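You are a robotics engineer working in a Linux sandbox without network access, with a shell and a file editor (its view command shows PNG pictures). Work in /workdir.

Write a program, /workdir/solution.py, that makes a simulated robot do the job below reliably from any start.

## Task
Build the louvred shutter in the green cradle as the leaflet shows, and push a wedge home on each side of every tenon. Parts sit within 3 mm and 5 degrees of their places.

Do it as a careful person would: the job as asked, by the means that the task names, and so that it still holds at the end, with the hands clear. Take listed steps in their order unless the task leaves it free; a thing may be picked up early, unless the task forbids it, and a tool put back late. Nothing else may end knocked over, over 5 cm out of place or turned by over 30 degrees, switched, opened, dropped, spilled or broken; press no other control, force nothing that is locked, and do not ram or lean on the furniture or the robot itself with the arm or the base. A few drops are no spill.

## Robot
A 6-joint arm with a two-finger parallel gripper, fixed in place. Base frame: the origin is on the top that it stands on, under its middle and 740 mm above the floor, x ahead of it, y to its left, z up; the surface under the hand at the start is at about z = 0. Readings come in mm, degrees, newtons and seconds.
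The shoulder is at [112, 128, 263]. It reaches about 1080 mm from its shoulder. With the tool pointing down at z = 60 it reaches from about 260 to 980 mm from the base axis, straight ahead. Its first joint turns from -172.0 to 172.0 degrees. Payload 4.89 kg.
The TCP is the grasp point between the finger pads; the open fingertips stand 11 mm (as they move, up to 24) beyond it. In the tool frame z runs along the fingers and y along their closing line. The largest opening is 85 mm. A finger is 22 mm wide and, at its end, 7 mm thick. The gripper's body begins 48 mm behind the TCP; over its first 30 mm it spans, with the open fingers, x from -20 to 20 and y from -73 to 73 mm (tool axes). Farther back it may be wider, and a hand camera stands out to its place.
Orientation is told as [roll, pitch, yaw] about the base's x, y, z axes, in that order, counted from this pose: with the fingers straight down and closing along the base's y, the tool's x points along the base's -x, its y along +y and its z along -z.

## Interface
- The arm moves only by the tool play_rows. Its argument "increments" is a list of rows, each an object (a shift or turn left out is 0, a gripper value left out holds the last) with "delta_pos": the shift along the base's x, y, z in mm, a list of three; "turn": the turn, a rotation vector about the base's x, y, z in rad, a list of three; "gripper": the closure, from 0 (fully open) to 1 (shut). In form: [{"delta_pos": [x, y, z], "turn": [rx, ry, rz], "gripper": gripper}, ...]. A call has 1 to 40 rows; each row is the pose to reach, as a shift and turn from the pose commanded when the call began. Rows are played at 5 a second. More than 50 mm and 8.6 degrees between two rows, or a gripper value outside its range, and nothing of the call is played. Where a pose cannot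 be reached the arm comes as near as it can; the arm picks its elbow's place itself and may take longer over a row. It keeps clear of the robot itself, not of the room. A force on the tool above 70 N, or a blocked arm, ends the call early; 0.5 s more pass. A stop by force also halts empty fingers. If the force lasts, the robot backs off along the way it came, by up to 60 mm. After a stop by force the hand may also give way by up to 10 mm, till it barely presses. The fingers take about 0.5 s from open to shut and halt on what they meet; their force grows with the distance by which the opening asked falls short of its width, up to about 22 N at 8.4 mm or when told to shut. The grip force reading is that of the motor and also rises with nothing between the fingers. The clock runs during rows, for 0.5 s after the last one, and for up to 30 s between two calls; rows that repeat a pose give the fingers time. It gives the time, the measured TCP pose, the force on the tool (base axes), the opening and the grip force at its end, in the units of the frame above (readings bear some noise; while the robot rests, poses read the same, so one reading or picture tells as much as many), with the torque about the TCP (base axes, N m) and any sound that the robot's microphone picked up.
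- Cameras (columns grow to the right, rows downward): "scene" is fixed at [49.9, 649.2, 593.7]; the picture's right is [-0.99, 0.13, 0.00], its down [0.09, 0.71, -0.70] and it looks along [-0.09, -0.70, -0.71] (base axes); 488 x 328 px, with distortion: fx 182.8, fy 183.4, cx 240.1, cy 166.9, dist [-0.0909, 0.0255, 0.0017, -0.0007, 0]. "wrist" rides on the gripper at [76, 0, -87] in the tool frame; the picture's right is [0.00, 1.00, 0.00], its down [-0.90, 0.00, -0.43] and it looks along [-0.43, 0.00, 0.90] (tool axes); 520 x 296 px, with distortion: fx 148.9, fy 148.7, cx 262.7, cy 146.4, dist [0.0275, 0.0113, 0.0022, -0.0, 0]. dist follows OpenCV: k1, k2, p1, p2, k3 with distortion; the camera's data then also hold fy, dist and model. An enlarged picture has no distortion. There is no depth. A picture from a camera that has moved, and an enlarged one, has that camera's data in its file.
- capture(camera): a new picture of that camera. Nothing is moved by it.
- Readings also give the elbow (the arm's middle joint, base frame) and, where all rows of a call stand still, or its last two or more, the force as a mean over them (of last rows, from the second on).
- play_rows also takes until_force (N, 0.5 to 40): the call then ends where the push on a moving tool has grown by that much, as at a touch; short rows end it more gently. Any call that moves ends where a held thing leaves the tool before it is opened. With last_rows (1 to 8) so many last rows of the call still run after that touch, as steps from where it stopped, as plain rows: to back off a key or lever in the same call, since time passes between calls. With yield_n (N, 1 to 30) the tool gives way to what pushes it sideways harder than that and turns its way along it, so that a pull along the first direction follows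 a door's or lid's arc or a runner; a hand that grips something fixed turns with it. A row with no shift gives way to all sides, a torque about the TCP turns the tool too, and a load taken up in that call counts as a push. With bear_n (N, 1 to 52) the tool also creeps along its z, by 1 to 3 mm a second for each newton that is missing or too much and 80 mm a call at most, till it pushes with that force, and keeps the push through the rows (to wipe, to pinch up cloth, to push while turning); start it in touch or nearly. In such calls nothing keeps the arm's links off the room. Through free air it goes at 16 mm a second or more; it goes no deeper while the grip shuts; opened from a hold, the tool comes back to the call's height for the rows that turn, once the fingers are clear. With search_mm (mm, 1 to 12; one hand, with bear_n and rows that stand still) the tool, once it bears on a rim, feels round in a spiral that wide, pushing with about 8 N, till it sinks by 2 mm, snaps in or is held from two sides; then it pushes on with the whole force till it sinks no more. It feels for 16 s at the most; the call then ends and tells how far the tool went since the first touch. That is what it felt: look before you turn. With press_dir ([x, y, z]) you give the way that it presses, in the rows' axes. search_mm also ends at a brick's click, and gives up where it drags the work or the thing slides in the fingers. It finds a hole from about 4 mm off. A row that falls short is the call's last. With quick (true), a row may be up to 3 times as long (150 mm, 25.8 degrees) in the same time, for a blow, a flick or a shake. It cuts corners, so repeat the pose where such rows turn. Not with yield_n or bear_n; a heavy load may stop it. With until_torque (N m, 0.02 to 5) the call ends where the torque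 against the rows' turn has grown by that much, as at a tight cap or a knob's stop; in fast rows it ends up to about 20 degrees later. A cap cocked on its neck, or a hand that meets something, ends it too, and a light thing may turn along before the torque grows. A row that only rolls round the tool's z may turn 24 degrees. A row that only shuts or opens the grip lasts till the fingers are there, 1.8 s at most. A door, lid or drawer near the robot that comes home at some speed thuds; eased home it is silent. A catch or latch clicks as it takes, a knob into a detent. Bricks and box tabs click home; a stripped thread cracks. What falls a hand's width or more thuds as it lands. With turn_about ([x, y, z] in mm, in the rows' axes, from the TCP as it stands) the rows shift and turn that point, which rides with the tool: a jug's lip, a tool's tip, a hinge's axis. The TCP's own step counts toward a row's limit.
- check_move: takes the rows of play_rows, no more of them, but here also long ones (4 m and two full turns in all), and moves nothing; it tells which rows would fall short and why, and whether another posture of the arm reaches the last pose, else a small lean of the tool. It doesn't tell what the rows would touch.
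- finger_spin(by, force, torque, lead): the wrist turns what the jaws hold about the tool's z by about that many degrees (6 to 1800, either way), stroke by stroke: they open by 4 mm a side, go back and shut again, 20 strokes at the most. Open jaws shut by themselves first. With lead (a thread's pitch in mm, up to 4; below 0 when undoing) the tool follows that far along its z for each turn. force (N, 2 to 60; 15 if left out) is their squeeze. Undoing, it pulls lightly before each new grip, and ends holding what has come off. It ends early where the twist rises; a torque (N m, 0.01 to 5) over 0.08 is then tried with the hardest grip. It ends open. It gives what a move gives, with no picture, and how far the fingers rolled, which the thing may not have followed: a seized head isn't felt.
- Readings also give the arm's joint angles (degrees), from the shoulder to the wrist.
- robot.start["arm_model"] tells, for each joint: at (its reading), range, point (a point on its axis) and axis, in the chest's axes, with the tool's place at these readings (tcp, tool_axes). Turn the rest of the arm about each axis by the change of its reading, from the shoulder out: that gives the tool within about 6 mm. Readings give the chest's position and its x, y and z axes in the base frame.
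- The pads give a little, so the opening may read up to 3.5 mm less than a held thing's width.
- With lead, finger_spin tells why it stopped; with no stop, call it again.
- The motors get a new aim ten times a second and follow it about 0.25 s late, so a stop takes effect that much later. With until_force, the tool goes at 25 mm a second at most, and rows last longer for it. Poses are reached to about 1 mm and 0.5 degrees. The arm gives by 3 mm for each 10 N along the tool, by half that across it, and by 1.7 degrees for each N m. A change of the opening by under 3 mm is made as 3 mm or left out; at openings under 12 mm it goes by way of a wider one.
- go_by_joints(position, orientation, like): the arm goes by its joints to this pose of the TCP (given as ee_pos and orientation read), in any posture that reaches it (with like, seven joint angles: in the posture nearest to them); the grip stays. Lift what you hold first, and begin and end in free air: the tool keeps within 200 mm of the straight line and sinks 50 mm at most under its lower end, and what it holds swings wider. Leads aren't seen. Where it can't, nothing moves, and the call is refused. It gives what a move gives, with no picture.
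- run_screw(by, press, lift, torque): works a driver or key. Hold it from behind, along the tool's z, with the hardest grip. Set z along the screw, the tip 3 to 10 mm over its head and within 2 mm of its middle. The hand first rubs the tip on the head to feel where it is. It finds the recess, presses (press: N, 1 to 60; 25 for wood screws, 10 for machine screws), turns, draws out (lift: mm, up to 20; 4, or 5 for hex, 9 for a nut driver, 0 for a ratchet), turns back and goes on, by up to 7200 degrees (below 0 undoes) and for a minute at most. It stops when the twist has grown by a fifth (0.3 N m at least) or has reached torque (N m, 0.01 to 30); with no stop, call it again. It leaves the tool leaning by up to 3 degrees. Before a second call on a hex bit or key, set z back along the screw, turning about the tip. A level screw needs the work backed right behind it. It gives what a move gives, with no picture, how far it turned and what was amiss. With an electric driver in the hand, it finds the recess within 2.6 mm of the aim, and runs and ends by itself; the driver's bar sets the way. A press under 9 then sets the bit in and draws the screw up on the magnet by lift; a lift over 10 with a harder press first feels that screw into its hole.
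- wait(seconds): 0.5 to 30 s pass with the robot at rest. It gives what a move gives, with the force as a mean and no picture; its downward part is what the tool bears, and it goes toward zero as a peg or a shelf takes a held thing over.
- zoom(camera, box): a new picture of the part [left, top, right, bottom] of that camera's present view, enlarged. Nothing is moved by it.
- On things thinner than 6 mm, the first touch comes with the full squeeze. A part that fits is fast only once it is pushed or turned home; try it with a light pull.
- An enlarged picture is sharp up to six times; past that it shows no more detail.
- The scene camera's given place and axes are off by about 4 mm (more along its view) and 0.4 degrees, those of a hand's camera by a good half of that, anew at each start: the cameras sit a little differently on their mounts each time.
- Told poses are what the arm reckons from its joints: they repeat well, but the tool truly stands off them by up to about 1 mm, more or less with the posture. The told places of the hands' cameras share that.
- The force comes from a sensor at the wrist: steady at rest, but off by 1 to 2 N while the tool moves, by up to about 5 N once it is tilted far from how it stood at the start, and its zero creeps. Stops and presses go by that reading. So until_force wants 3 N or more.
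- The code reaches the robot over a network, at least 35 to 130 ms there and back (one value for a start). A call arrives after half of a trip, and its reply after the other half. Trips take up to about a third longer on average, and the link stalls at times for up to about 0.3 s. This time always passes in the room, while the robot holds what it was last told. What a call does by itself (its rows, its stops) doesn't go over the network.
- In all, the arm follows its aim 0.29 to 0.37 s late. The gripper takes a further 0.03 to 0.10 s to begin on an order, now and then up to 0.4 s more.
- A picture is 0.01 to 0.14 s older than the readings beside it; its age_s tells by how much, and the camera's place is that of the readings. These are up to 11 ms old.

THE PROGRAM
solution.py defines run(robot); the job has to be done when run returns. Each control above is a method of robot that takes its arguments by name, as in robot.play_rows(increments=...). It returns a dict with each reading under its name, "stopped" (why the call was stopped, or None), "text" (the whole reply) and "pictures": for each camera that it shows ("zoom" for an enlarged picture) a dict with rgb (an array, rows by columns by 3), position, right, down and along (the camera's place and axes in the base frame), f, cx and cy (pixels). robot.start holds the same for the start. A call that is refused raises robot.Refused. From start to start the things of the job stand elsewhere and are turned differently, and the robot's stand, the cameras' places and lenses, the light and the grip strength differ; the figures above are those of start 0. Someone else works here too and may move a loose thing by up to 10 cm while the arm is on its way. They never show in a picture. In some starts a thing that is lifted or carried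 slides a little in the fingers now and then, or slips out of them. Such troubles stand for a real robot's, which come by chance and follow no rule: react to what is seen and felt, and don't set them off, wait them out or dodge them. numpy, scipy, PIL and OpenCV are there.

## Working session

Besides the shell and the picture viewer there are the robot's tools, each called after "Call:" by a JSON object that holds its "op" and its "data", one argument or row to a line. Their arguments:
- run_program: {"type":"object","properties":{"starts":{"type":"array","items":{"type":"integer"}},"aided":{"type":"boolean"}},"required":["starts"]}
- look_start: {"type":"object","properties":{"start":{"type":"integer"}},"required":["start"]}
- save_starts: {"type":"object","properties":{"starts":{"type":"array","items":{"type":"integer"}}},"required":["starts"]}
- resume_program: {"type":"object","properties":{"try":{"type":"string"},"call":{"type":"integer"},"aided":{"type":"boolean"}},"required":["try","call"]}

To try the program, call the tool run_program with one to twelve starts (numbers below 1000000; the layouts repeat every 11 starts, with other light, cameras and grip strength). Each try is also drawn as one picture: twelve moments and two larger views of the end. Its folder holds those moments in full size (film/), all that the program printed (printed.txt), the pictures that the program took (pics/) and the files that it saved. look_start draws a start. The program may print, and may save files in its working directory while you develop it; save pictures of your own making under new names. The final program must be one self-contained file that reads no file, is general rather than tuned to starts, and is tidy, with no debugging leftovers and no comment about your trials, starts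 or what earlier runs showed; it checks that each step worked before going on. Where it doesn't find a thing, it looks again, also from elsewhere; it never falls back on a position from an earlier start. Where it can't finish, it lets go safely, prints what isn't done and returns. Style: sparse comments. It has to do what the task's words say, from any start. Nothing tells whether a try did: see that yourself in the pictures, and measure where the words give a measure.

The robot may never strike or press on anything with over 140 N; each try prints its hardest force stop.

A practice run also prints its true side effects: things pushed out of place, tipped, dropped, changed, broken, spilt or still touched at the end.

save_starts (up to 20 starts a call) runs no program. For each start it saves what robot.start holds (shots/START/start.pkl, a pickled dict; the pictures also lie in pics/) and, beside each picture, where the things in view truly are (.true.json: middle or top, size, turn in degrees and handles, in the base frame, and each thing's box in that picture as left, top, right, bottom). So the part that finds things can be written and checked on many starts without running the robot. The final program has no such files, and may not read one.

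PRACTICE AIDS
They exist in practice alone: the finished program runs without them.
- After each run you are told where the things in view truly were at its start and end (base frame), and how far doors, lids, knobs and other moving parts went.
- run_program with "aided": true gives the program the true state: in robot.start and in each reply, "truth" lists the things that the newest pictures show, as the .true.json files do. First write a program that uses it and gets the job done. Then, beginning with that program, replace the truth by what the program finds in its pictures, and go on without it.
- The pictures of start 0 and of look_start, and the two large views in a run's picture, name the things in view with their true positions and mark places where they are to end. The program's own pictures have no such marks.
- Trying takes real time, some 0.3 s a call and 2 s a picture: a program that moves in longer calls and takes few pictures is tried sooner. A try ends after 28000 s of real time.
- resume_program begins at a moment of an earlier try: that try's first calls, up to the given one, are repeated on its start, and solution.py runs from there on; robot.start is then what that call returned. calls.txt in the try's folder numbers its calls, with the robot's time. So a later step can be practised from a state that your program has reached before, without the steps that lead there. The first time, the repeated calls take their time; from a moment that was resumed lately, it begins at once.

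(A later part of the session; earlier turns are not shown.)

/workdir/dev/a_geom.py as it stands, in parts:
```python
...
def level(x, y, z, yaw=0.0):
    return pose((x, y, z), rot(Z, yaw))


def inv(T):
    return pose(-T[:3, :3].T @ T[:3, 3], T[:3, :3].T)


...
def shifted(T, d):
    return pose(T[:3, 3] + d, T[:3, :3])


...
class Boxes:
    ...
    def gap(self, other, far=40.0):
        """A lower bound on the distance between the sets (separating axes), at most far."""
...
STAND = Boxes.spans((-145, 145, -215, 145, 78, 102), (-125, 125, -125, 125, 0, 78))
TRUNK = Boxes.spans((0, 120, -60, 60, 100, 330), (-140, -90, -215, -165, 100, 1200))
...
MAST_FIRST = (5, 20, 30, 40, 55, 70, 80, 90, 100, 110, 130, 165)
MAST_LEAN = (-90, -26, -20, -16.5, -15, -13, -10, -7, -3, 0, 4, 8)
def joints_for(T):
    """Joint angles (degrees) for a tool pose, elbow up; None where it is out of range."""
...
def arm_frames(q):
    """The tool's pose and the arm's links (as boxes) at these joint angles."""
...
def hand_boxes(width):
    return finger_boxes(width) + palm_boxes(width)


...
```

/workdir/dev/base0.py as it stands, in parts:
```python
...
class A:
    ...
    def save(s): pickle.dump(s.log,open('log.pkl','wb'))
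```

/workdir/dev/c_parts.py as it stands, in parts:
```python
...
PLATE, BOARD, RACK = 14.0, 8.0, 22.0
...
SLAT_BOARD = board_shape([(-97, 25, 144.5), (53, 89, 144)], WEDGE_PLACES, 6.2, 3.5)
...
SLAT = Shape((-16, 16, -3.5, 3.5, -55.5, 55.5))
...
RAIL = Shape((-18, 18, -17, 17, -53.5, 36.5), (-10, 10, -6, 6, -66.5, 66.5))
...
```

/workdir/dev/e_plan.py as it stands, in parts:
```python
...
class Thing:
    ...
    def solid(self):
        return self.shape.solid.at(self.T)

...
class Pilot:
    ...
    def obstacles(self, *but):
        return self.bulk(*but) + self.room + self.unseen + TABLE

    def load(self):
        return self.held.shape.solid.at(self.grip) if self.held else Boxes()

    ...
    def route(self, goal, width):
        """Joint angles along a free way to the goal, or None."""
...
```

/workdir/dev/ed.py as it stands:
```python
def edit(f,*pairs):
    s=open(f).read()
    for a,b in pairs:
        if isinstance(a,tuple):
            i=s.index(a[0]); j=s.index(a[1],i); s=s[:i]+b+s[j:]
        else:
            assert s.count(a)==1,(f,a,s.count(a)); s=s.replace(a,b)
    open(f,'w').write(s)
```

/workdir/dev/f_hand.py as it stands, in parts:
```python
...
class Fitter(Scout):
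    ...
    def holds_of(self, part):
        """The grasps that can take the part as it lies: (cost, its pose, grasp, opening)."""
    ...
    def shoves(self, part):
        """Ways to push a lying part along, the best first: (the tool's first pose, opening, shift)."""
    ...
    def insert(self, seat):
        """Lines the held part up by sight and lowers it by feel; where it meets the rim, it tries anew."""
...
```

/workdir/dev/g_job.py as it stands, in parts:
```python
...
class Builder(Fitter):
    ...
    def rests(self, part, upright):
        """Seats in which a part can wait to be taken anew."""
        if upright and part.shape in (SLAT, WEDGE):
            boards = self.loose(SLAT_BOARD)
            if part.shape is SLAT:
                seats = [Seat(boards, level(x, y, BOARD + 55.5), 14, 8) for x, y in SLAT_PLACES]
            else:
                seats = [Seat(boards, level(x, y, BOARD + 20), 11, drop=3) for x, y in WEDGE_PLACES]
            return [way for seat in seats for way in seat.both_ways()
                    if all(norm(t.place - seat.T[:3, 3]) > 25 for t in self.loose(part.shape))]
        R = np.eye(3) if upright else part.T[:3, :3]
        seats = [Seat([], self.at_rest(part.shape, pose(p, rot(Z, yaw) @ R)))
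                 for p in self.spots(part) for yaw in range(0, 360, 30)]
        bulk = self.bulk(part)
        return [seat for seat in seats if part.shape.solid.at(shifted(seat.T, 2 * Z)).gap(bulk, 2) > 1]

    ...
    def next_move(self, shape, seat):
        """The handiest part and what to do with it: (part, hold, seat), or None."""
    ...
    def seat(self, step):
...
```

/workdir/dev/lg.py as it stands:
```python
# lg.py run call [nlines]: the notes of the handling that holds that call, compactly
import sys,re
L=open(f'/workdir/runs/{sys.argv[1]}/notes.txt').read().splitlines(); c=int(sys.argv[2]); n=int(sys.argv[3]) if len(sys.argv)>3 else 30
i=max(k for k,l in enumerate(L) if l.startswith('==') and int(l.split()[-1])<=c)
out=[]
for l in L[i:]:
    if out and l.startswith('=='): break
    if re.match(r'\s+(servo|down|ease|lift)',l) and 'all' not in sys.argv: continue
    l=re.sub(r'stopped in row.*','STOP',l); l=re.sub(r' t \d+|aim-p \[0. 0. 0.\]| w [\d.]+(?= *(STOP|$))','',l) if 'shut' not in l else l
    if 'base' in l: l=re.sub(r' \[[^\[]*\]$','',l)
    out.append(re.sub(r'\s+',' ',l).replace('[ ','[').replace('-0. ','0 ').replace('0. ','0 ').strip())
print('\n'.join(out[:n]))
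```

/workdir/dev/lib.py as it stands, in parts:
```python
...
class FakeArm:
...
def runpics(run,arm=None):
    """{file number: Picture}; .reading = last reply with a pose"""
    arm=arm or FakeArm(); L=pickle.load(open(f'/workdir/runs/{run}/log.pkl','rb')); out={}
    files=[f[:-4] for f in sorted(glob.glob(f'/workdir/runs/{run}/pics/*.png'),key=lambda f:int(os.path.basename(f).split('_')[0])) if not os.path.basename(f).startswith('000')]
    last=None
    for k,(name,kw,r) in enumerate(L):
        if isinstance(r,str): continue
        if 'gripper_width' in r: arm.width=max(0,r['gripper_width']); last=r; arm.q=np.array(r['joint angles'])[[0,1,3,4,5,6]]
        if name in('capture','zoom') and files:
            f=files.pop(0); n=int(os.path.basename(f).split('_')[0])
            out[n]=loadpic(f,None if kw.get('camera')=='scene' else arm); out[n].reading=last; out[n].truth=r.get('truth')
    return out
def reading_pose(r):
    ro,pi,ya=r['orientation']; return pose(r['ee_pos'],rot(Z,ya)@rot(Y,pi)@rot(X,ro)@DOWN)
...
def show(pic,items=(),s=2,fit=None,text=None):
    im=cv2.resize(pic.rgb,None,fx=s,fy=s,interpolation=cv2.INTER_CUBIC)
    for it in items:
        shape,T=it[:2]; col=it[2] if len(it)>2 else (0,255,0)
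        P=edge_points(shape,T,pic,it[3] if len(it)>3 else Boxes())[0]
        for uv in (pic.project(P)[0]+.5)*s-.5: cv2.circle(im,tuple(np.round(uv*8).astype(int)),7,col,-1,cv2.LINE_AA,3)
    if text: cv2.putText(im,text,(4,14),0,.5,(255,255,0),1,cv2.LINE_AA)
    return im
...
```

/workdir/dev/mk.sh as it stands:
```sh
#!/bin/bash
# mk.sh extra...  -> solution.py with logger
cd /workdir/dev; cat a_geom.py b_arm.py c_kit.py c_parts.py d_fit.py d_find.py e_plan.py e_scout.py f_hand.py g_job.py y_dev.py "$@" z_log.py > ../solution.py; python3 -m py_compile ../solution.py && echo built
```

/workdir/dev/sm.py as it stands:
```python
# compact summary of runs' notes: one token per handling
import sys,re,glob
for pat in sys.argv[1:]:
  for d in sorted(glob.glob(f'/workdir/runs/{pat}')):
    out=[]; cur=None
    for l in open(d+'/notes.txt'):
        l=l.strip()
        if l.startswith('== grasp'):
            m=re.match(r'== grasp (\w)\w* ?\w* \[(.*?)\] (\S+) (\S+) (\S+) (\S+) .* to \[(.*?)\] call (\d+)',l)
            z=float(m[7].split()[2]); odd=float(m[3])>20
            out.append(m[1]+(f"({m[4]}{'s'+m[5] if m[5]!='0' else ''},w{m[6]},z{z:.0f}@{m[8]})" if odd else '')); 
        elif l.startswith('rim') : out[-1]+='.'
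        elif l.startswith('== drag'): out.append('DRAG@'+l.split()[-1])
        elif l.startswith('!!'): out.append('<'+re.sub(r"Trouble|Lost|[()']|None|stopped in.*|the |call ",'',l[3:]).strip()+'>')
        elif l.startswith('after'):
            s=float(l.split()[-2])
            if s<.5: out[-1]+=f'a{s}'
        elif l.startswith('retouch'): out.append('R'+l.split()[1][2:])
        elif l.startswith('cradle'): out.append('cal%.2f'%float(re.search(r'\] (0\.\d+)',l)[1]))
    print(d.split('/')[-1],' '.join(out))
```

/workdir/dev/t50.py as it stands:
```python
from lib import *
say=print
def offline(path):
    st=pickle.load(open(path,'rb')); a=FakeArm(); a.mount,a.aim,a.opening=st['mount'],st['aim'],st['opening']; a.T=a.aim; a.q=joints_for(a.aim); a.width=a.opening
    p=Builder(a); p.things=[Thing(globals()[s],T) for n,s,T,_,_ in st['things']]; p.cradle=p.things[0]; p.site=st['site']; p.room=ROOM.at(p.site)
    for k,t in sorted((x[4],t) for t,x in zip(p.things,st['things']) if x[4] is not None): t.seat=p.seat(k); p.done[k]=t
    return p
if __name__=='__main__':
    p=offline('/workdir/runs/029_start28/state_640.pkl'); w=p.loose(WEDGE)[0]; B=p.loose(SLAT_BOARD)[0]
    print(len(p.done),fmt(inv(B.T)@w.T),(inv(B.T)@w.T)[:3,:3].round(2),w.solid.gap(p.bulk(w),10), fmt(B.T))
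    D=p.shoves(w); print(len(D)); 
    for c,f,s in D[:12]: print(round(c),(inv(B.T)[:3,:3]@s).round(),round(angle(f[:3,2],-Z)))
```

```bash
cd /workdir/dev; python3 sm.py '033_start101'; grep -n '== grasp' ../runs/033_start101/notes.txt | grep -e ' 52 ' -e ' -52 ' | cut -c1-150
```

```text
033_start101 cal0.76 l. s. s. s. s. s. s. s. s. r. r. r. u. w. w. w. w. w. w(110s0.0,w11.6,z3@504) w(52s0.0,w11.6,z28@525).......... <wedge does not go in 613> w. R-1.2 R-0.9 R-0.7 R-0.6 R-1.0 R-0.7
367:== grasp wedge [ 481. -322.    4.] 44.2 52 0.0 11.6 [10.  0.  8.] to [ 531. -156.   28.] call 525
```

```bash
cd /workdir/dev; python3 lg.py 033_start101 525 24 | cut -c1-160; python3 - <<'E'
import pickle
L=pickle.load(open('/workdir/runs/033_start101/log.pkl','rb')); n=0
for k,x in enumerate(L):
    if x[0]=='zoom':
        n+=1
        if 525<k<570: print(k,n,[(o['centre'],o['tilt'],o['yaw']) for o in x[2].get('truth',[]) if 'wedge' in o['name'] and o['centre'][2]!=163][:3])
E
ls ../runs/033_start101/pics | grep png | tail -32 | tr '\n' ' '
```

```text
== grasp wedge [481. -322. 4.] 44.2 52 0.0 11.6 [10 0 8.] to [531. -156. 28.] call 525
pre wedge [-0.1 0.3 0.3][-0.6 0 0.2] 0.76 52
floor h=-0.8 F [-0.4 1. 1.5] STOP
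shut t 851 aim-p [-0.4 0 -0.2] F [-0.3 1.6 1. ] w 11.6
held [1.2 0.5 0 ][0 -0.5 -0.1] 0.79 30 slid [1.4 0.5 0.8][0 -0.4 -0.1] 0.8
base [1.2 0.3 0 ][0 0 -0.] 0.83 26
rim h=-2.2 F [-0.3 -0.8 2.5] STOP
held [0.4 -0.1 0 ][0 0 -0.3] 0.8 34 slid [0.3 0 -0.2][0 0 -0.2] 0.81
base [1. 0.6 0 ][0 0 -0.1] 0.82 30
rim h=-1.0 F [-0.7 -0.5 2.7] STOP
held [0.4 0 0 ][0 0.3 0 ] 0.8 34 slid [-0.1 0 -1.4][0 0.3 0 ] 0.81
base [1. 0.2 0 ][0 0 -0.1] 0.74 30
rim h=-0.9 F [-0.5 0 2.2] STOP
held [0.5 0 0 ][0 -0.6 0 ] 0.78 32 slid [0 0 -1.3][0 0.3 0.1] 0.82
base [0.9 0.6 0 ][0 0 -0.1] 0.81 31
rim h=-2.4 F [-0.3 -0.5 1.8] STOP
held [0.5 -0.1 0 ][0 -0.6 -0.4] 0.8 34 slid [0.4 -0.1 -0.4][0 -0.7 -0.4] 0.79
base [1.1 0.5 0 ][0 0 -0.] 0.82 30
rim h=-1.0 F [0.4 -0.2 3.2] STOP
held [0.4 0.1 0 ][0 0 0.] 0.8 32 slid [0.6 0.1 0 ][0 -1.7 0 ] 0.77
base [0.9 0.4 0 ][0 0 -0.1] 0.78 30
rim h=-0.9 F [0.1 -0.1 2.5] STOP
held [0.5 0 0 ][0 0 -0.1] 0.78 34 slid [0 0 -1.4][0 0 0.] 0.82
base [0.8 0.5 0 ][0 0 -0.1] 0.81 30
526 118 []
537 119 []
544 120 []
554 121 []
560 122 []
568 123 []
475_zoom.png 486_zoom.png 488_zoom.png 497_zoom.png 506_zoom.png 508_zoom.png 517_zoom.png 528_zoom.png 530_zoom.png 538_zoom.png 548_zoom.png 550_zoom.png 559_zoom.png 567_zoom.png 569_zoom.png 572_zoom.png 583_zoom.png 590_zoom.png 600_zoom.png 607_zoom.png 615_zoom.png 625_zoom.png 631_zoom.png 638_zoom.png 645_zoom.png 653_zoom.png 662_zoom.png 670_zoom.png 672_zoom.png 674_zoom.png 683_zoom.png 694_zoom.png 
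```

```bash
cd /workdir/dev; cat > t60.py <<'E'
from t50 import *
st=pickle.load(open('/workdir/runs/033_start101/'+sorted(f for f in os.listdir('/workdir/runs/033_start101') if f.startswith('state_50'))[0],'rb'))
a=FakeArm(); a.mount=st['mount']; P=runpics('033_start101',a); ks=sorted(P); print(ks[116:124])
B=[T for n,s,T,_,_ in st['things'] if s=='SLAT_BOARD'][0]
ims=[show(P[k],[(SLAT_BOARD,B)],1) for k in ks[118:122]]
Image.fromarray(np.vstack([np.hstack(ims[:2]),np.hstack(ims[2:4])])).save('/workdir/pics/m.png')
E
OMP_NUM_THREADS=1 python3 t60.py
```

```text
[569, 572, 583, 590, 600, 607, 615, 625]
```

View /workdir/pics/m.png

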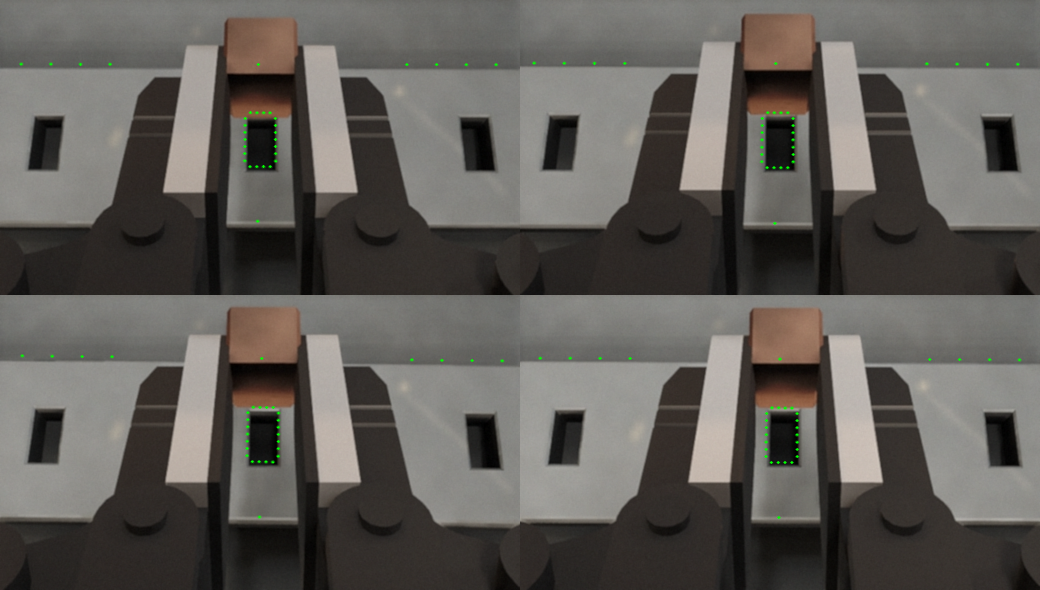

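```bash
cd /workdir/dev; cat > /tmp/e.py <<'E'
import sys; sys.path.insert(0,'/workdir/dev')
from ed import *
edit('g_job.py',('level(x, y, BOARD + 20), 11','level(x, y, BOARD + 20, 90), 11'))
E
python3 /tmp/e.py; ./mk.sh
```

```text
built
```

Call:
{"op": "run_program", "data": {
  "starts": [110,111,112,113,114,115]
}}

```text
start 110: the program ran to its end; ended at 474 s after 323 calls; force stops 0; side effects: none; picture: runs/041_start110/film.png
truly, at the start (base frame, mm): lower stile middle [55.0, 393.0, 23.0], turned 45.0 degrees; upper stile middle [23.0, 533.0, 22.0], turned 52.0 degrees; tenoned rail middle [44.0, 250.0, 76.0], turned -45.0 degrees; tenoned rail middle [121.0, 329.0, 76.0], turned -45.0 degrees; tenoned rail middle [238.0, 490.0, 67.0], turned -174.0 degrees; oak slat middle [407.0, -85.0, 64.0], turned -48.0 degrees; oak slat middle [453.0, -135.0, 64.0], turned -48.0 degrees; oak slat middle [466.0, -31.0, 64.0], turned -48.0 degrees; oak slat middle [512.0, -81.0, 64.0], turned -48.0 degrees; oak slat middle [526.0, 23.0, 64.0], turned -48.0 degrees; oak slat middle [571.0, -27.0, 64.0], turned -48.0 degrees; oak slat middle [585.0, 77.0, 64.0], turned -48.0 degrees; oak slat middle [631.0, 26.0, 64.0], turned -48.0 degrees; small walnut wedge middle [345.0, -240.0, 17.0], turned -24.0 degrees; small walnut wedge middle [538.0, -217.0, 25.0], turned -63.0 degrees; small walnut wedge middle [629.0, 79.0, 25.0], turned 155.0 degrees
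truly, at the end (base frame, mm): lower stile middle [308.0, 183.0, 29.0], turned -45.0 degrees; upper stile middle [23.0, 533.0, 22.0], turned 52.0 degrees; tenoned rail middle [44.0, 250.0, 76.0], turned -45.0 degrees; tenoned rail middle [121.0, 329.0, 76.0], turned -45.0 degrees; tenoned rail middle [238.0, 490.0, 67.0], turned -174.0 degrees; oak slat middle [407.0, -84.0, 64.0], turned -48.0 degrees; oak slat middle [382.0, 109.0, 86.0], turned 0.0 degrees; oak slat middle [466.0, -31.0, 64.0], turned -48.0 degrees; oak slat middle [512.0, -81.0, 64.0], turned -48.0 degrees; oak slat middle [525.0, 23.0, 64.0], turned -48.0 degrees; oak slat middle [571.0, -27.0, 64.0], turned -48.0 degrees; oak slat middle [585.0, 77.0, 64.0], turned -48.0 degrees; oak slat middle [630.0, 26.0, 64.0], turned -48.0 degrees; small walnut wedge middle [345.0, -240.0, 17.0], turned -24.0 degrees; small walnut wedge middle [538.0, -217.0, 25.0], turned -64.0 degrees; small walnut wedge middle [567.0, -170.0, 25.0], turned -176.0 degrees
Stopped: no free way
Not done: 7 x slat not fitted; 3 x rail not fitted; 1 x upper stile not fitted; 6 x wedge not fitted; 6 x wedge not pushed home

start 111: the program ran to its end; ended at 1197 s after 703 calls; force stops 0; side effects: none; picture: runs/041_start111/film.png
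truly, at the start (base frame, mm): lower stile middle [843.0, 360.0, 23.0], turned -50.0 degrees; upper stile middle [900.0, 407.0, 23.0], turned -50.0 degrees; tenoned rail middle [702.0, 384.0, 76.0], turned -140.0 degrees; tenoned rail middle [773.0, 300.0, 76.0], turned -140.0 degrees; tenoned rail middle [984.0, 208.0, 18.0], turned -90.0 degrees; oak slat middle [336.0, 25.0, 64.0], turned -135.0 degrees; oak slat middle [288.0, -23.0, 64.0], turned -135.0 degrees; oak slat middle [392.0, -32.0, 64.0], turned -135.0 degrees; oak slat middle [344.0, -80.0, 64.0], turned -135.0 degrees; oak slat middle [449.0, -88.0, 64.0], turned -135.0 degrees; oak slat middle [401.0, -136.0, 64.0], turned -135.0 degrees; oak slat middle [506.0, -145.0, 64.0], turned -135.0 degrees; oak slat middle [457.0, -193.0, 64.0], turned -135.0 degrees; small walnut wedge middle [241.0, -182.0, 3.0], turned -126.0 degrees; small walnut wedge middle [188.0, 134.0, 17.0], turned 91.0 degrees; small walnut wedge middle [334.0, -240.0, 25.0], turned -145.0 degrees
truly, at the end (base frame, mm): lower stile middle [609.0, 113.0, 29.0], turned -135.0 degrees; upper stile middle [609.0, 113.0, 149.0], turned -135.0 degrees; tenoned rail middle [609.0, 113.0, 98.0], turned -135.0 degrees; tenoned rail middle [707.0, 211.0, 98.0], turned -135.0 degrees; tenoned rail middle [511.0, 16.0, 98.0], turned 45.0 degrees; oak slat middle [535.0, 39.0, 86.0], turned 90.0 degrees; oak slat middle [683.0, 187.0, 86.0], turned -90.0 degrees; oak slat middle [551.0, 56.0, 86.0], turned -90.0 degrees; oak slat middle [666.0, 170.0, 86.0], turned -90.0 degrees; oak slat middle [568.0, 73.0, 86.0], turned -90.0 degrees; oak slat middle [649.0, 153.0, 86.0], turned -90.0 degrees; oak slat middle [586.0, 90.0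, 86.0], turned -90.0 degrees; oak slat middle [632.0, 137.0, 86.0], turned -90.0 degrees; small walnut wedge middle [522.0, 25.0, 163.0], turned -135.0 degrees; small walnut wedge middle [697.0, 201.0, 163.0], turned 45.0 degrees; small walnut wedge middle [619.0, 123.0, 163.0], turned -135.0 degrees
The shutter is built and wedged.

start 112: the program ran to its end; ended at 998 s after 572 calls; force stops 0; side effects: none; picture: runs/041_start112/film.png
truly, at the start (base frame, mm): lower stile middle [63.0, 428.0, 23.0], turned 47.0 degrees; upper stile middle [25.0, 571.0, 22.0], turned 24.0 degrees; tenoned rail middle [56.0, 285.0, 76.0], turned -43.0 degrees; tenoned rail middle [130.0, 366.0, 76.0], turned -43.0 degrees; tenoned rail middle [205.0, 446.0, 76.0], turned -43.0 degrees; oak slat middle [400.0, -88.0, 64.0], turned -45.0 degrees; oak slat middle [448.0, -136.0, 64.0], turned -45.0 degrees; oak slat middle [456.0, -32.0, 64.0], turned -45.0 degrees; oak slat middle [504.0, -80.0, 64.0], turned -45.0 degrees; oak slat middle [513.0, 25.0, 64.0], turned -45.0 degrees; oak slat middle [561.0, -23.0, 64.0], turned -45.0 degrees; oak slat middle [569.0, 81.0, 64.0], turned -45.0 degrees; oak slat middle [617.0, 33.0, 64.0], turned -45.0 degrees; small walnut wedge middle [511.0, -250.0, 25.0], turned -99.0 degrees; small walnut wedge middle [572.0, -175.0, 25.0], turned -63.0 degrees; small walnut wedge middle [631.0, 98.0, 8.0], turned -142.0 degrees
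truly, at the end (base frame, mm): lower stile middle [311.0, 183.0, 29.0], turned -45.0 degrees; upper stile middle [309.0, 182.0, 154.0], turned -46.0 degrees; tenoned rail middle [213.0, 281.0, 98.0], turned -46.0 degrees; tenoned rail middle [407.0, 84.0, 98.0], turned -45.0 degrees; tenoned rail middle [310.0, 183.0, 98.0], turned -45.0 degrees; oak slat middle [270.0, 223.0, 86.0], turned 0.0 degrees; oak slat middle [287.0, 206.0, 86.0], turned 0.0 degrees; oak slat middle [253.0, 240.0, 86.0], turned 0.0 degrees; oak slat middle [385.0, 109.0, 86.0], turned 0.0 degrees; oak slat middle [368.0, 126.0, 86.0], turned 0.0 degrees; small walnut wedge middle [511.0, -249.0, 25.0], turned -99.0 degrees; small walnut wedge middle [261.0, -208.0, 17.0], turned 86.0 degrees; small walnut wedge middle [572.0, -174.0, 25.0], turned -63.0 degrees; small walnut wedge middle [631.0, 98.0, 8.0], turned -142.0 degrees; small walnut wedge middle [667.0, -89.0, 25.0], turned -168.0 degrees; small walnut wedge middle [735.0, -37.0, 17.0], turned 96.0 degrees
Stopped: the upper stile is not recognised
Not done: 1 x upper stile not fitted; 6 x wedge not fitted; 6 x wedge not pushed home

start 113: the program ran to its end; ended at 1258 s after 453 calls; force stops 0; side effects: none; picture: runs/041_start113/film.png
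truly, at the start (base frame, mm): lower stile middle [69.0, 393.0, 23.0], turned 36.0 degrees; upper stile middle [26.0, 453.0, 23.0], turned 36.0 degrees; tenoned rail middle [35.0, 254.0, 76.0], turned -54.0 degrees; tenoned rail middle [124.0, 319.0, 76.0], turned -54.0 degrees; tenoned rail middle [337.0, 461.0, 19.0], turned 121.0 degrees; oak slat middle [435.0, -124.0, 64.0], turned -45.0 degrees; oak slat middle [483.0, -172.0, 64.0], turned -45.0 degrees; oak slat middle [491.0, -67.0, 64.0], turned -45.0 degrees; oak slat middle [540.0, -115.0, 64.0], turned -45.0 degrees; oak slat middle [548.0, -11.0, 64.0], turned -45.0 degrees; oak slat middle [596.0, -59.0, 64.0], turned -45.0 degrees; oak slat middle [605.0, 46.0, 64.0], turned -45.0 degrees; oak slat middle [653.0, -2.0, 64.0], turned -45.0 degrees; small walnut wedge middle [408.0, -305.0, 17.0], turned -132.0 degrees; small walnut wedge middle [568.0, -224.0, 25.0], turned -37.0 degrees; small walnut wedge middle [658.0, -71.0, 25.0], turned 134.0 degrees
truly, at the end (base frame, mm): lower stile middle [346.0, 148.0, 29.0], turned -45.0 degrees; upper stile middle [26.0, 453.0, 23.0], turned 36.0 degrees; tenoned rail middle [249.0, 246.0, 98.0], turned -45.0 degrees; tenoned rail middle [337.0, 461.0, 19.0], turned 120.0 degrees; stile parts board middle [77.0, 383.0, 11.0], turned -54.0 degrees; shutter cradle middle [346.0, 149.0, 16.0], turned -45.0 degrees; louvred shutter leaflet middle [545.0, 343.0, 133.0], turned -44.0 degrees
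Stopped: the rail is not recognised
Not done: 1 x rail not fitted; 1 x upper stile not fitted; 6 x wedge not fitted; 6 x wedge not pushed home

start 114: the program ran to its end; ended at 1041 s after 628 calls; force stops 0; side effects: none; picture: runs/041_start114/film.png
truly, at the start (base frame, mm): lower stile middle [854.0, 389.0, 23.0], turned -50.0 degrees; upper stile middle [910.0, 437.0, 23.0], turned -50.0 degrees; tenoned rail middle [712.0, 414.0, 76.0], turned -140.0 degrees; tenoned rail middle [783.0, 330.0, 76.0], turned -140.0 degrees; tenoned rail middle [987.0, 164.0, 17.0], turned 55.0 degrees; oak slat middle [336.0, 25.0, 64.0], turned -135.0 degrees; oak slat middle [288.0, -23.0, 64.0], turned -135.0 degrees; oak slat middle [392.0, -32.0, 64.0], turned -135.0 degrees; oak slat middle [344.0, -80.0, 64.0], turned -135.0 degrees; oak slat middle [449.0, -88.0, 64.0], turned -135.0 degrees; oak slat middle [401.0, -136.0, 64.0], turned -135.0 degrees; oak slat middle [506.0, -145.0, 64.0], turned -135.0 degrees; oak slat middle [457.0, -193.0, 64.0], turned -135.0 degrees; small walnut wedge middle [235.0, -121.0, 25.0], turned -175.0 degrees; small walnut wedge middle [235.0, 140.0, 17.0], turned -44.0 degrees; small walnut wedge middle [467.0, -258.0, 17.0], turned 124.0 degrees
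truly, at the end (base frame, mm): lower stile middle [609.0, 113.0, 29.0], turned -135.0 degrees; upper stile middle [609.0, 113.0, 149.0], turned -135.0 degrees; tenoned rail middle [609.0, 113.0, 98.0], turned -135.0 degrees; tenoned rail middle [707.0, 211.0, 98.0], turned -135.0 degrees; tenoned rail middle [511.0, 15.0, 98.0], turned 45.0 degrees; oak slat middle [534.0, 39.0, 86.0], turned 90.0 degrees; oak slat middle [683.0, 187.0, 86.0], turned -90.0 degrees; oak slat middle [551.0, 56.0, 86.0], turned -90.0 degrees; oak slat middle [666.0, 170.0, 86.0], turned -90.0 degrees; oak slat middle [568.0, 73.0, 86.0], turned -90.0 degrees; oak slat middle [649.0, 153.0, 86.0], turned -90.0 degrees; oak slat middle [585.0, 90.0, 86.0], turned -90.0 degrees; oak slat middle [632.0, 136.0, 86.0], turned -90.0 degrees; small walnut wedge middle [521.0, 26.0, 163.0], turned -135.0 degrees; small walnut wedge middle [502.0, 6.0, 163.0], turned -135.0 degrees; small walnut wedge middle [718.0, 221.0, 163.0], turned -135.0 degrees
The shutter is built and wedged.

start 115: the program ran to its end; ended at 0 s after 0 calls; force stops 0; side effects: none; picture: runs/041_start115/film.png
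truly, at the start (base frame, mm): lower stile middle [66.0, 350.0, 23.0], turned 48.0 degrees; upper stile middle [-14.0, 439.0, 23.0], turned -155.0 degrees; tenoned rail middle [61.0, 207.0, 76.0], turned -42.0 degrees; tenoned rail middle [134.0, 289.0, 76.0], turned -42.0 degrees; tenoned rail middle [208.0, 371.0, 76.0], turned -42.0 degrees; oak slat middle [400.0, -159.0, 64.0], turned -45.0 degrees; oak slat middle [448.0, -207.0, 64.0], turned -45.0 degrees; oak slat middle [456.0, -103.0, 64.0], turned -45.0 degrees; oak slat middle [504.0, -151.0, 64.0], turned -45.0 degrees; oak slat middle [513.0, -46.0, 64.0], turned -45.0 degrees; oak slat middle [561.0, -94.0, 64.0], turned -45.0 degrees; oak slat middle [569.0, 11.0, 64.0], turned -45.0 degrees; oak slat middle [617.0, -37.0, 64.0], turned -45.0 degrees; small walnut wedge middle [660.0, -166.0, 25.0], turned 139.0 degrees; small walnut wedge middle [679.0, -22.0, 17.0], turned 72.0 degrees; louvred shutter leaflet middle [509.0, 311.0, 133.0], turned -45.0 degrees
truly, at the end (base frame, mm): lower stile middle [66.0, 350.0, 23.0], turned 48.0 degrees; upper stile middle [-14.0, 439.0, 23.0], turned -155.0 degrees; tenoned rail middle [61.0, 207.0, 76.0], turned -42.0 degrees; tenoned rail middle [134.0, 289.0, 76.0], turned -42.0 degrees; tenoned rail middle [208.0, 371.0, 76.0], turned -42.0 degrees; oak slat middle [400.0, -159.0, 64.0], turned -45.0 degrees; oak slat middle [448.0, -207.0, 64.0], turned -45.0 degrees; oak slat middle [456.0, -103.0, 64.0], turned -45.0 degrees; oak slat middle [504.0, -151.0, 64.0], turned -45.0 degrees; oak slat middle [513.0, -46.0, 64.0], turned -45.0 degrees; oak slat middle [561.0, -94.0, 64.0], turned -45.0 degrees; oak slat middle [569.0, 11.0, 64.0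], turned -45.0 degrees; oak slat middle [617.0, -37.0, 64.0], turned -45.0 degrees; small walnut wedge middle [660.0, -166.0, 25.0], turned 139.0 degrees; small walnut wedge middle [679.0, -22.0, 17.0], turned 72.0 degrees; louvred shutter leaflet middle [509.0, 311.0, 133.0], turned -45.0 degrees
Stopped: no place to look from
Not done: 1 x lower stile not fitted; 8 x slat not fitted; 3 x rail not fitted; 1 x upper stile not fitted; 6 x wedge not fitted; 6 x wedge not pushed home
```

```bash
cd /workdir/dev; python3 sm.py '041*' | cut -c1-700; tail -12 ../runs/041_start115/notes.txt | cut -c1-160
```

```text
041_start110 cal0.76 l.. s. s <no free way 108>. s <no free way 130>. s <no free way 155>. s <no free way 177>. s <no free way 198>. s <no free way 221>. s <no free way 243>. s <no free way 264>. s <no free way 287>. s <no free way 309> <END Traceback most recent last:>.
041_start111 cal0.74 l. s. s. s. s. s. s. s. s. r. r. r(-102,w34,z18@321) r(-38,w34,z98@340). u... w(38s0.0,w8.6,z170@435). w. w. w. w. DRAG@542 DRAG@554 w(-20s0.0,w34,z3@566) w(-62s0.0,w11.6,z3@588) w(-38s0.0,w11.6,z170@609). R-0.2 R-0.3 R-0.3 R-0.4 R-0.4 R-0.3
041_start112 cal0.76 l. s. s. s. s. s. s. s. s. r. r. r. u. R1.8 R7.1 <not settled> <upper stile is not where it was seen 402> <upper stile is not recognised 427> <upper stile is not recognised 440> <upper stile is not recognised 468> <upper stile is not recognised 481> <upper stile is not recognised 506> <upper stile is not recognised 519> <upper stile is not recognised 532> <upper stile is not recognised 546> <upper stile is not recognised 572> <END Traceback most recent last:>
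041_start113 cal0.79 l. s. s. s. s. s. s. s. s. r. r. r(90s0.0,w20,z17@320) <no free way 327> <rail had to be let go 332> <rail cannot be reached 346> <rail is not recognised 360> <rail cannot be reached 374> <rail cannot be reached 390> <rail cannot be reached 407> <rail cannot be reached 423> <rail cannot be reached 439> <rail is not recognised 453> <END Traceback most recent last:>
041_start114 cal0.78 l. s. s. s. s. s. s. s. s. r. r. r(-102,w36,z17@322) r(-35s0.0,w20,z98@341). u(12s-6,w34,z149@374). w(25,w11.6,z170@432). w. w. w. w. w. R-0.7 R-0.7 R-0.5 R-0.6 R-0.4 R-0.4
041_start115 <END Traceback most recent last:>
    self.find_site()
    ~~~~~~~~~~~~~~^^
  File "solution.py", line 1174, in find_site
    pictures = [self.look(area(C, 180, 80, [12]), 280, but=self.things, yaws=[heading(C[:3, 0]) + yaw])
                ~~~~~~~~~^^^^^^^^^^^^^^^^^^^^^^^^^^^^^^^^^^^^^^^^^^^^^^^^^^^^^^^^^^^^^^^^^^^^^^^^^^^^^^
  File "solution.py", line 1091, in look
    self.face(points, distance, directions, but, **limits)
    ~~~~~~~~~^^^^^^^^^^^^^^^^^^^^^^^^^^^^^^^^^^^^^^^^^^^^^
  File "solution.py", line 1088, in face
    raise Trouble("no place to look from")
<run_path>.Trouble: no place to look from
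```

```bash
cd /workdir/dev; python3 lg.py 041_start110 100 14 all | cut -c1-170; python3 lg.py 041_start113 320 14 all | cut -c1-200; python3 lg.py 041_start112 380 30 | cut -c1-200; ls ../runs/041_start110 ../runs/041_start113 | grep state | tr '\n' ' '
```

```text
== grasp slat [407. -84. 64.] 3.0 0 0 32 [0 4. 43.] to [364. 126. 86.] call 100
pre slat [0.7 -0.2 0.1][0.4 0.1 -0.1] 0.69 165
down aim-p [1.4 0.3 0.4] F [0.7 -0.2 0 ]
shut t 189 aim-p [1.4 0.2 0.4] F [0.3 -0.1 0 ] w 32.0
lift aim-p [1.3 0.2 1. ] F [0.3 -0.4 -0.5]
!! Trouble('no free way') call 108 None
held [0 0.4 0 ][-0.2 0 0.5] 0.79 103 slid [-0.7 0.5 0.7][-0.3 -0.2 0.5] 0.79
base [0.5 -0.1 0 ][0 0 -0.] 0.81 65
held [-0.1 0.4 0 ][-0.2 0.1 0.5] 0.8 108 slid [-0.3 0.9 0.3][-0.6 0 0.3] 0.8
base [0.6 -0.1 0 ][0 0 -0.] 0.76 67
servo [0.23 1.77 1.34] 1.03
servo [-0.41 -0.08 -0.77] 1.1
servo [-0.11 0.12 0.03] 1.1
rim h=-6.0 aim-p [0.9 -1.7 0.1] F [0.8 -0.3 0 ]
== grasp rail [337. 461. 19.] 115.0 90 0.0 20 [0 3. -66.] to [-48. 545. 17.] call 320
pre rail [-0.1 0 0.8][0.1 -0.1 0 ] 0.82 83
down aim-p [-0.8 -0.8 0.3] F [-0.3 -1. -0.6]
shut t 630 aim-p [-0.8 -0.9 0.2] F [-0.4 -1.2 -0.1] w 20.0
lift aim-p [-0.8 -0.8 0.5] F [0.2 0.1 -2.6]
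!! Trouble('no free way') call 327 None
ease aim-p [0 0 0.3] F [1.4 0.2 -0.9]
!! Lost('the rail had to be let go') call 332 None
hunt rail 0.64 [337.2 463.8 20.1][-108. -34.7 -110.8]
inspect rail 0.98 ['0.71+0.97', '0.79+0.98', '0.54+0.92', '0.55+0.84', '0.45+0.83', '0.51+0.83', '0.34+0.77', '0.35+0.72'] [337.1 460.5 19.2][-81.6 43.9 -49.3] tilt 89.0
!! Lost('the rail cannot be reached') call 346 None
hunt rail 0.47 [324.1 453. 66.9][-4.7 11.5 -58.7]
inspect rail 0.19 ['0.25+0.07', '0.29+0.19', '0.31+0.12', '0.31+0.17'] [327.2 457.7 66.7][0 0 -148.5] tilt 0.0
!! Lost('the rail is not recognised') call 360 None
== grasp upper stile [25. 571. 22.] 0.0 0 0 34 [0 0 0.] to [310 184. 149.] call 351
pre upper stile [-0.2 -0.2 0 ][0 -0.1 -0.1] 0.86 55
shut t 554 aim-p [-0.7 1. -0.2] F [-0.1 -0.1 0.3] w 33.9
held [0 0.2 0 ][0 0.7 0.2] 0.79 32 slid [-0.3 0.3 2.5][0 -2.2 0.1] 0.78
base [0 0.8 0 ][0 0 -0.] 0.85 46
held [0.2 0.2 0 ][0 0.8 0.1] 0.84 32 slid [0 0.2 0.7][0 0.3 0.1] 0.84
base [0 0.8 0 ][0 0 -0.] 0.85 47
rim h=-5.4 aim-p [-0.4 0.1 -0.6] F [0.1 0.8 1.3]
in h=21.0 F [0.2 -0.1 -1.3] STOP
bear [-0.5 -0.6] h=3.8 aim-p [0 0.2 -1.2] F [0.3 -0.3 -0.9]
bear [-0.6 -0.8] h=9.5 aim-p [0 0.5 -0.5] F [0.3 0.2 -1.2]
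bear [-1.1 -0.1] h=13.7 aim-p [0.4 0 -1.3] F [1.3 -0.1 0.7]
bear [-0.6 -0.1] h=16.2 aim-p [0.1 -0.3 -3.8] F [1.1 -0.3 5.2]
bear [0.6 0 ] h=16.9 aim-p [-1.1 -0.7 -8.1] F [-2.1 1.5 19.4]
bear [0.5 0.2] h=17.2 aim-p [-1.6 -1. -9.8] F [-1.1 0.3 23.7]
bear [0.4 -0.1] h=17.3 aim-p [-2.1 -1. -11.7] F [-0.3 1.1 29.6]
after [0 0.6 0 ][0 -0.2 -0.3] 0.84 60
stile [-0.7 -1.6 149. ][0 0 179.8] 0.72
touch h=2.2 F [0.2 0.5 1.5] STOP
bear [0.1 0.2] h=0.5 aim-p [-0.5 -0.7 -4.5] F [-1.3 1.1 14.4]
bear [0.7 0.7] h=0.7 aim-p [-1.4 -1.7 -7.8] F [-1.5 1.4 23. ]
bear [0.8 0.2] h=0.8 aim-p [-2.1 -1.8 -9.7] F [-2.6 3.2 28.2]
retouch h=1.8 F [0.7 0.1 0.8] STOP
touch h=6.9 F [-0.3 0.3 1.8] STOP
bear [0.1 0.2] h=0.8 aim-p [-0.7 -0.4 -4.2] F [0 0.5 10.9]
bear [0.5 -0.3] h=1.0 aim-p [-1.7 -0.3 -8.7] F [-1.4 0.5 24.5]
bear [0.3 -0.7] h=1.1 aim-p [-2. 0.3 -10.6] F [-1.1 1. 27.2]
retouch h=7.1 F [-0.1 -0.1 1.7] STOP
!! not settled
-- state 397 done 12
state_36.pkl state_76.pkl state_99.pkl state_113.pkl state_136.pkl state_160.pkl state_184.pkl state_208.pkl state_233.pkl state_257.pkl state_291.pkl state_319.pkl state_37.pkl state_68.pkl state_89.pkl 
```

```bash
cd /workdir/dev; cat > t61.py <<'E'
from t50 import *
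import lib
np.set_printoptions(precision=1,suppress=True,linewidth=200)
def at(run,state,call):
    p=offline(f'/workdir/runs/{run}/state_{state}.pkl'); L=pickle.load(open(f'/workdir/runs/{run}/log.pkl','rb')); r=L[call][2]; a=p.arm
    a.T=a.aim=reading_pose(r); a.q=np.array(r['joint angles'])[[0,1,3,4,5,6]]; a.width=r['gripper_width']; return p,a
def why(p,q,hand):
    if q is None: return None
    T,links=arm_frames(q); h=hand.at(T); ob=p.obstacles()
    return dict(q=q.round(),mast=round(q[1]-np.interp(q[0],MAST_FIRST,MAST_LEAN)),up=round((h+links[2:]).gap(links[:1]+TRUNK,25)),fore=round(h.gap(links[1:2],25)),stand=round(h.gap(STAND,25)),hand=round(h.gap(ob,22),1),links=round(links[1:].gap(ob,30)-8,1))
if __name__=='__main__':
  for run,state,call,shape,step in (('041_start110',99,107,SLAT,2),('041_start113',319,326,RAIL,11)):
    p,a=at(run,state,call); part,hold,seat=p.next_move(shape,p.seat(step)) if 0 else (None,None,None)
    q0=offline(f'/workdir/runs/{run}/state_{state}.pkl'); part,hold,seat=q0.next_move(shape,q0.seat(step)); g=hold[2]
    part=p.things[q0.things.index(part)]; p.held,p.grip=part,inv(g.tool); hand=hand_boxes(a.width)+p.load()
    goal=shifted(seat.T,(seat.depth+30)*Z+seat.hover)@g.tool
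    print(run,a.aim[:3,3],goal[:3,3],g.lean); print(why(p,joints_for(a.aim),hand)); print(why(p,joints_for(goal),hand)); print(p.route(goal,a.width) is not None)
E
OMP_NUM_THREADS=1 python3 t61.py
```

```text
041_start110 [408.3 -83.3 166.1] [364.4 110.6 188.1] 0
{'q': array([-35.,  -6., 142., 136.,  90., 103.]), 'mast': 84, 'up': 25, 'fore': 25, 'stand': 25, 'hand': 22, 'links': 22}
{'q': array([ -4., -15., 144., 128.,  90.,  86.]), 'mast': 75, 'up': 25, 'fore': 25, 'stand': 25, 'hand': -4.2, 'links': 22}
False
041_start113 [279.8 429.1  82.6] [-105.3  511.3   66.3] 90
{'q': array([ 48.,  22., 126., 148.,  93.,  18.]), 'mast': 38, 'up': 25, 'fore': 25, 'stand': 25, 'hand': -10.3, 'links': 22}
{'q': array([ 93.,  29., 118., 147.,  90.,  63.]), 'mast': 34, 'up': 25, 'fore': 25, 'stand': 25, 'hand': 6.5, 'links': 4.4}
False
```

```bash
cd /workdir; diff <(sed -n '/^class Seat/,/^def run/p' runs/033_start101/solution.py) <(sed -n '/^class Seat/,/^def run/p' solution.py) | grep '^<' | grep -n -e '\.T = ' -e 'seat' | cut -c1-170; grep -h '^stile' runs/0{29,33,41}*/notes.txt | grep ' 29\.' | cut -c1-60
```

```text
39:<             part.T = shifted(part.T, (arm.T - first)[:3, 3] * (1, 1, 0))
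41:<                 part.T = seat.T
42:<         return not seat.push or self.height_over(goal) < 4.5
43:<         part.T, part.sure = seat.T, False
45:<             seats = [Seat([board], level(x, y, BOARD + height), 14 if part.shape is SLAT else 11, 8 * (part.shape is SLAT))
47:<     def next_drag(self, shape, seat):
50:<                 part.T = shifted(was, 0.85 * shift)
54:<         self.insert(seat) if seat.base else self.set_down(seat)
57:<         """Makes sure by sight that a part stays in its seat."""
64:<             part, first, shift = self.next_drag(shape, seat)
66:<         there = target.base is seat.base
68:<             part.T = shifted((seat if there else target).T, -(7 if there else 3) * Z * (shape is WEDGE))
76:<         part.seat = None
stile [ 0.1 0.1 29. ][ 0. 0. -0.] 0.87
stile [ 0. 0. 29.][ 0. 0. -0.1] 0.87
stile [ 0.1 0.4 29. ][0. 0. 0.] 0.87
stile [-0.7 0.3 29. ][0. 0. 0.] 0.87
stile [-0. -0.1 29. ][ 0. 0. -0.1] 0.86
stile [-0.6 -0.5 29. ][ 0. 0. -0.1] 0.87
stile [ 0.3 -0.2 29. ][ 0. 0. -0.1] 0.87
stile [-0.2 -0.4 29. ][0. 0. 0.1] 0.87
stile [ 1. -0.9 29. ][ 0. 0. -0.] 0.87
stile [ 0.8 -1. 29. ][ 0. 0. -0.] 0.87
stile [-0.9 -1.2 29. ][0. 0. 0.1] 0.86
stile [-1.8 -2.5 29. ][ 0. 0. 179.8] 0.86
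stile [ 0.1 0.3 29. ][ 0. 0. -0.] 0.87
stile [-0.3 -0.7 29. ][ 0. 0. -0.] 0.87
stile [-0.2 0. 29. ][0. 0. 0.1] 0.87
stile [ 0.4 -0.1 29. ][ 0. 0. -0.] 0.86
```

```bash
cd /workdir; python3 - <<'E'
import json,glob
for s in range(0,44,11):
    for f in glob.glob(f'shots/{s}/pics/*scene*.true.json'):
        d=json.load(open(f)); d=d if isinstance(d,list) else d.get('things',d)
        print(s,[(o.get('centre'),o.get('yaw')) for o in d if 'cradle' in o['name']])
E
grep -e '^cradle' runs/041_start110/notes.txt; python3 dev/lg.py 041_start110 40 32 | cut -c1-150
```

```text
0 []
11 []
22 []
33 []
cradle [310.2 184.3 0. ][ 0. 0. -44.9] 0.7644678770012491 [2.5 0.2 0.6][-0.2 -0.1 -0.2]Traceback (most recent call last):
  File "/workdir/dev/lg.py", line 4, in <module>
    i=max(k for k,l in enumerate(L) if l.startswith('==') and int(l.split()[-1])<=c)
ValueError: max() iterable argument is empty
```

```bash
cd /workdir; python3 dev/lg.py 041_start110 50 32 | cut -c1-150; grep -h -e '^cradle' runs/0{29,33,41}*/notes.txt | cut -c1-100
```

```text
== grasp lower stile [55. 394. 23.] 0.0 0 0 34 [0 0 0.] to [310 184. 29.] call 41
pre lower stile [0.2 -0.9 -0.1][-0.1 -0.2 0.1] 0.84 128
shut t 83 aim-p [0.3 0.3 0.2] F [0.1 -0.9 0 ] w 34.0
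held [0 0.5 0 ][-0.1 -0.2 -0.1] 0.85 107 slid [-0.1 0.5 -0.3][-0.1 0.1 -0.1] 0.85
base [0 -0.7 0 ][0 0 -0.3] 0.75 61
held [-0.1 0.5 0 ][0 -0.1 -0.1] 0.85 107 slid [-0.1 0.5 -0.2][0 0.1 -0.1] 0.85
base [0 -0.6 0 ][0 0 -0.3] 0.69 55
rim h=-2.8 F [0.8 0.2 -1.6] STOP
held [0 0.5 0 ][0 0 -0.1] 0.85 108 slid [0 0.5 -0.2][0 0.2 -0.1] 0.86
base [0 -0.4 0 ][0 0 -0.3] 0.7 56
rim h=-4.1 F [0.5 -0.2 -1.5] STOP
in h=10.7 F [0.6 -0.2 -2. ] STOP
bear [0.3 -0.2] h=1.7 aim-p [-0.8 -0.1 -3. ] F [2.2 2.8 6. ]
bear [0.3 -0.2] h=5.2 aim-p [-1.2 -0.1 -1.5] F [2.9 0.3 1.1]
bear [0.2 -0.4] h=8.5 aim-p [-1.6 -0.1 -1.8] F [5.7 -0.2 1.7]
bear [-0.8 -0.2] h=11.3 aim-p [-1.1 -0.2 -2.4] F [4.5 0.5 7.3]
bear [-1.9 -0.6] h=13.7 aim-p [0.4 0.2 -2. ] F [-0.6 0.2 0.4]
bear [-1.7 -0.6] h=17.7 aim-p [0.5 0.3 -1.9] F [-2.6 -0.3 22.8]
after [1.2 1.9 0 ][0 -0.1 -0.1] 0.87 128
stile [-1.8 -2.5 29. ][0 0 179.8] 0.86
-- state 76 done 1
cradle [608.5 113.5 0. ][ -0. -0. -135.] 0.7933051878276187 [-1.1 -0.2 -5.6][-0.2 -0. -0. ]
cradle [346.3 147.8 0. ][ 0. 0. -45.] 0.7763025351557072 [-1.7 -1.9 -1.4][-0. -0. -0.]
cradle [609. 112.9 0. ][ -0. -0. -134.9] 0.7719125290955229 [0.9 2.8 0.5][-0.1 -0.2 -0. ]
cradle [310.5 113.6 0. ][ 0. 0. -45.2] 0.8044243473961205 [-0.9 0.5 -5.1][-0.1 -0.2 0.2]
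cradle [608.6 114.5 0. ][ -0. -0. -135.] 0.753310528736924 [ 2. -0.5 -3.9][ 0.1 -0.3 -0.1]
cradle [311.2 184.8 0. ][ 0. 0. -44.9] 0.7565242777639523 [ 0.9 -1.2 -3.6][-0. -0.1 -0. ]
cradle [608.7 112.4 0. ][ -0. -0. -134.8] 0.7934462565817682 [ 2.1 -1.4 -2.8][-0.1 -0.1 -0. ]
cradle [310.7 113. 0. ][ 0. 0. -45.] 0.802252626873177 [-1.8 -0.1 1.9][-0. -0.1 -0.1]
cradle [609. 114.2 0. ][ -0. -0. -134.8] 0.7839606695159637 [ 0.7 1.7 -3.1][ 0. -0.2 -0. ]
cradle [608.3 114.1 0. ][ -0. -0. -135.1] 0.7876935654220516 [2.1 1.8 0.6][-0.1 0.3 0.1]
cradle [381.8 112.9 0. ][ 0. 0. -44.8] 0.7402570286340341 [1.8 0.8 0.4][ 0. -0.1 -0. ]
cradle [310.2 184.3 0. ][ 0. 0. -44.9] 0.7644678770012491 [2.5 0.2 0.6][-0.2 -0.1 -0.2]
cradle [608.4 113.7 0. ][ -0. -0. -135.] 0.7411480881146147 [1.8 0.9 0.5][0.1 0.1 0. ]
cradle [310.7 184.3 0. ][ 0. 0. -45.1] 0.7630343962350836 [ 3.1 2. -2.3][-0.1 0. 0. ]
cradle [345.9 148. 0. ][ 0. 0. -45.] 0.7872279279273429 [-0.2 -0.4 0.8][-0.1 -0.1 -0. ]
cradle [608.8 113.3 0. ][ -0. -0. -135.] 0.7769482688915996 [ 1.4 0.3 -1.6][ 0.2 0. -0. ]
```

```bash
cd /workdir/dev; cat > t62.py <<'E'
from t61 import *
run='041_start113'; p,a=at(run,319,326); q0=offline(f'/workdir/runs/{run}/state_319.pkl'); part,hold,seat=q0.next_move(RAIL,q0.seat(11)); g=hold[2]; C=q0.cradle.T
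print((inv(C)@part.T).round(2)[:3]); print([(round(h[0]),h[2].width,h[2].lean) for h in q0.holds_of(part)], (inv(C)@q0.site)[:3,3], (inv(C)@part.T@g.pick).round(2)[:3])
names={id(v):k for k,v in vars(lib).items() if isinstance(v,Shape) and k.isupper()}
for r in (0,20,45):
    T=shifted(part.T@g.pick,r*Z); print(r,[(names[id(t.shape)],round(hand_boxes(20).at(T).gap(t.solid,25),1),round(RAIL.solid.at(shifted(part.T,r*Z)).gap(t.solid,25),1)) for t in q0.things if t is not part and (hand_boxes(20).at(T)+RAIL.solid.at(shifted(part.T,r*Z))).gap(t.solid,25)<15])
print(a.aim[:3,3],shifted(part.T@g.pick,45*Z)[:3,3]); print(len(q0.shoves(part)))
E
OMP_NUM_THREADS=1 python3 t62.py; ls ../runs/041_start113/pics | grep png | tail -95 | head -16 | tr '\n' ' '
```

```text
[[  -1.    -0.1    0.2 -227.7]
 [   0.2   -0.     1.   214.7]
 [  -0.1    1.     0.    19. ]]
[(115, 20, 90), (122, 20, -90)] [0.2 1.6 0. ] [[  -0.2   -1.     0.1 -244.9]
 [  -1.     0.2    0.   150.2]
 [  -0.    -0.1   -1.    37.1]]
0 [('LEAFLET', 25, -10.1), ('STILE_BOARD', 12.7, 24.4)]
20 [('LEAFLET', 25, -10.1)]
45 [('LEAFLET', 25, -10.1)]
[279.8 429.1  82.6] [278.9 427.4  82.1]
4
191_zoom.png 200_zoom.png 202_zoom.png 214_zoom.png 216_zoom.png 225_zoom.png 227_zoom.png 240_zoom.png 242_zoom.png 250_zoom.png 252_zoom.png 266_zoom.png 268_zoom.png 277_zoom.png 279_zoom.png 292_zoom.png 
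```

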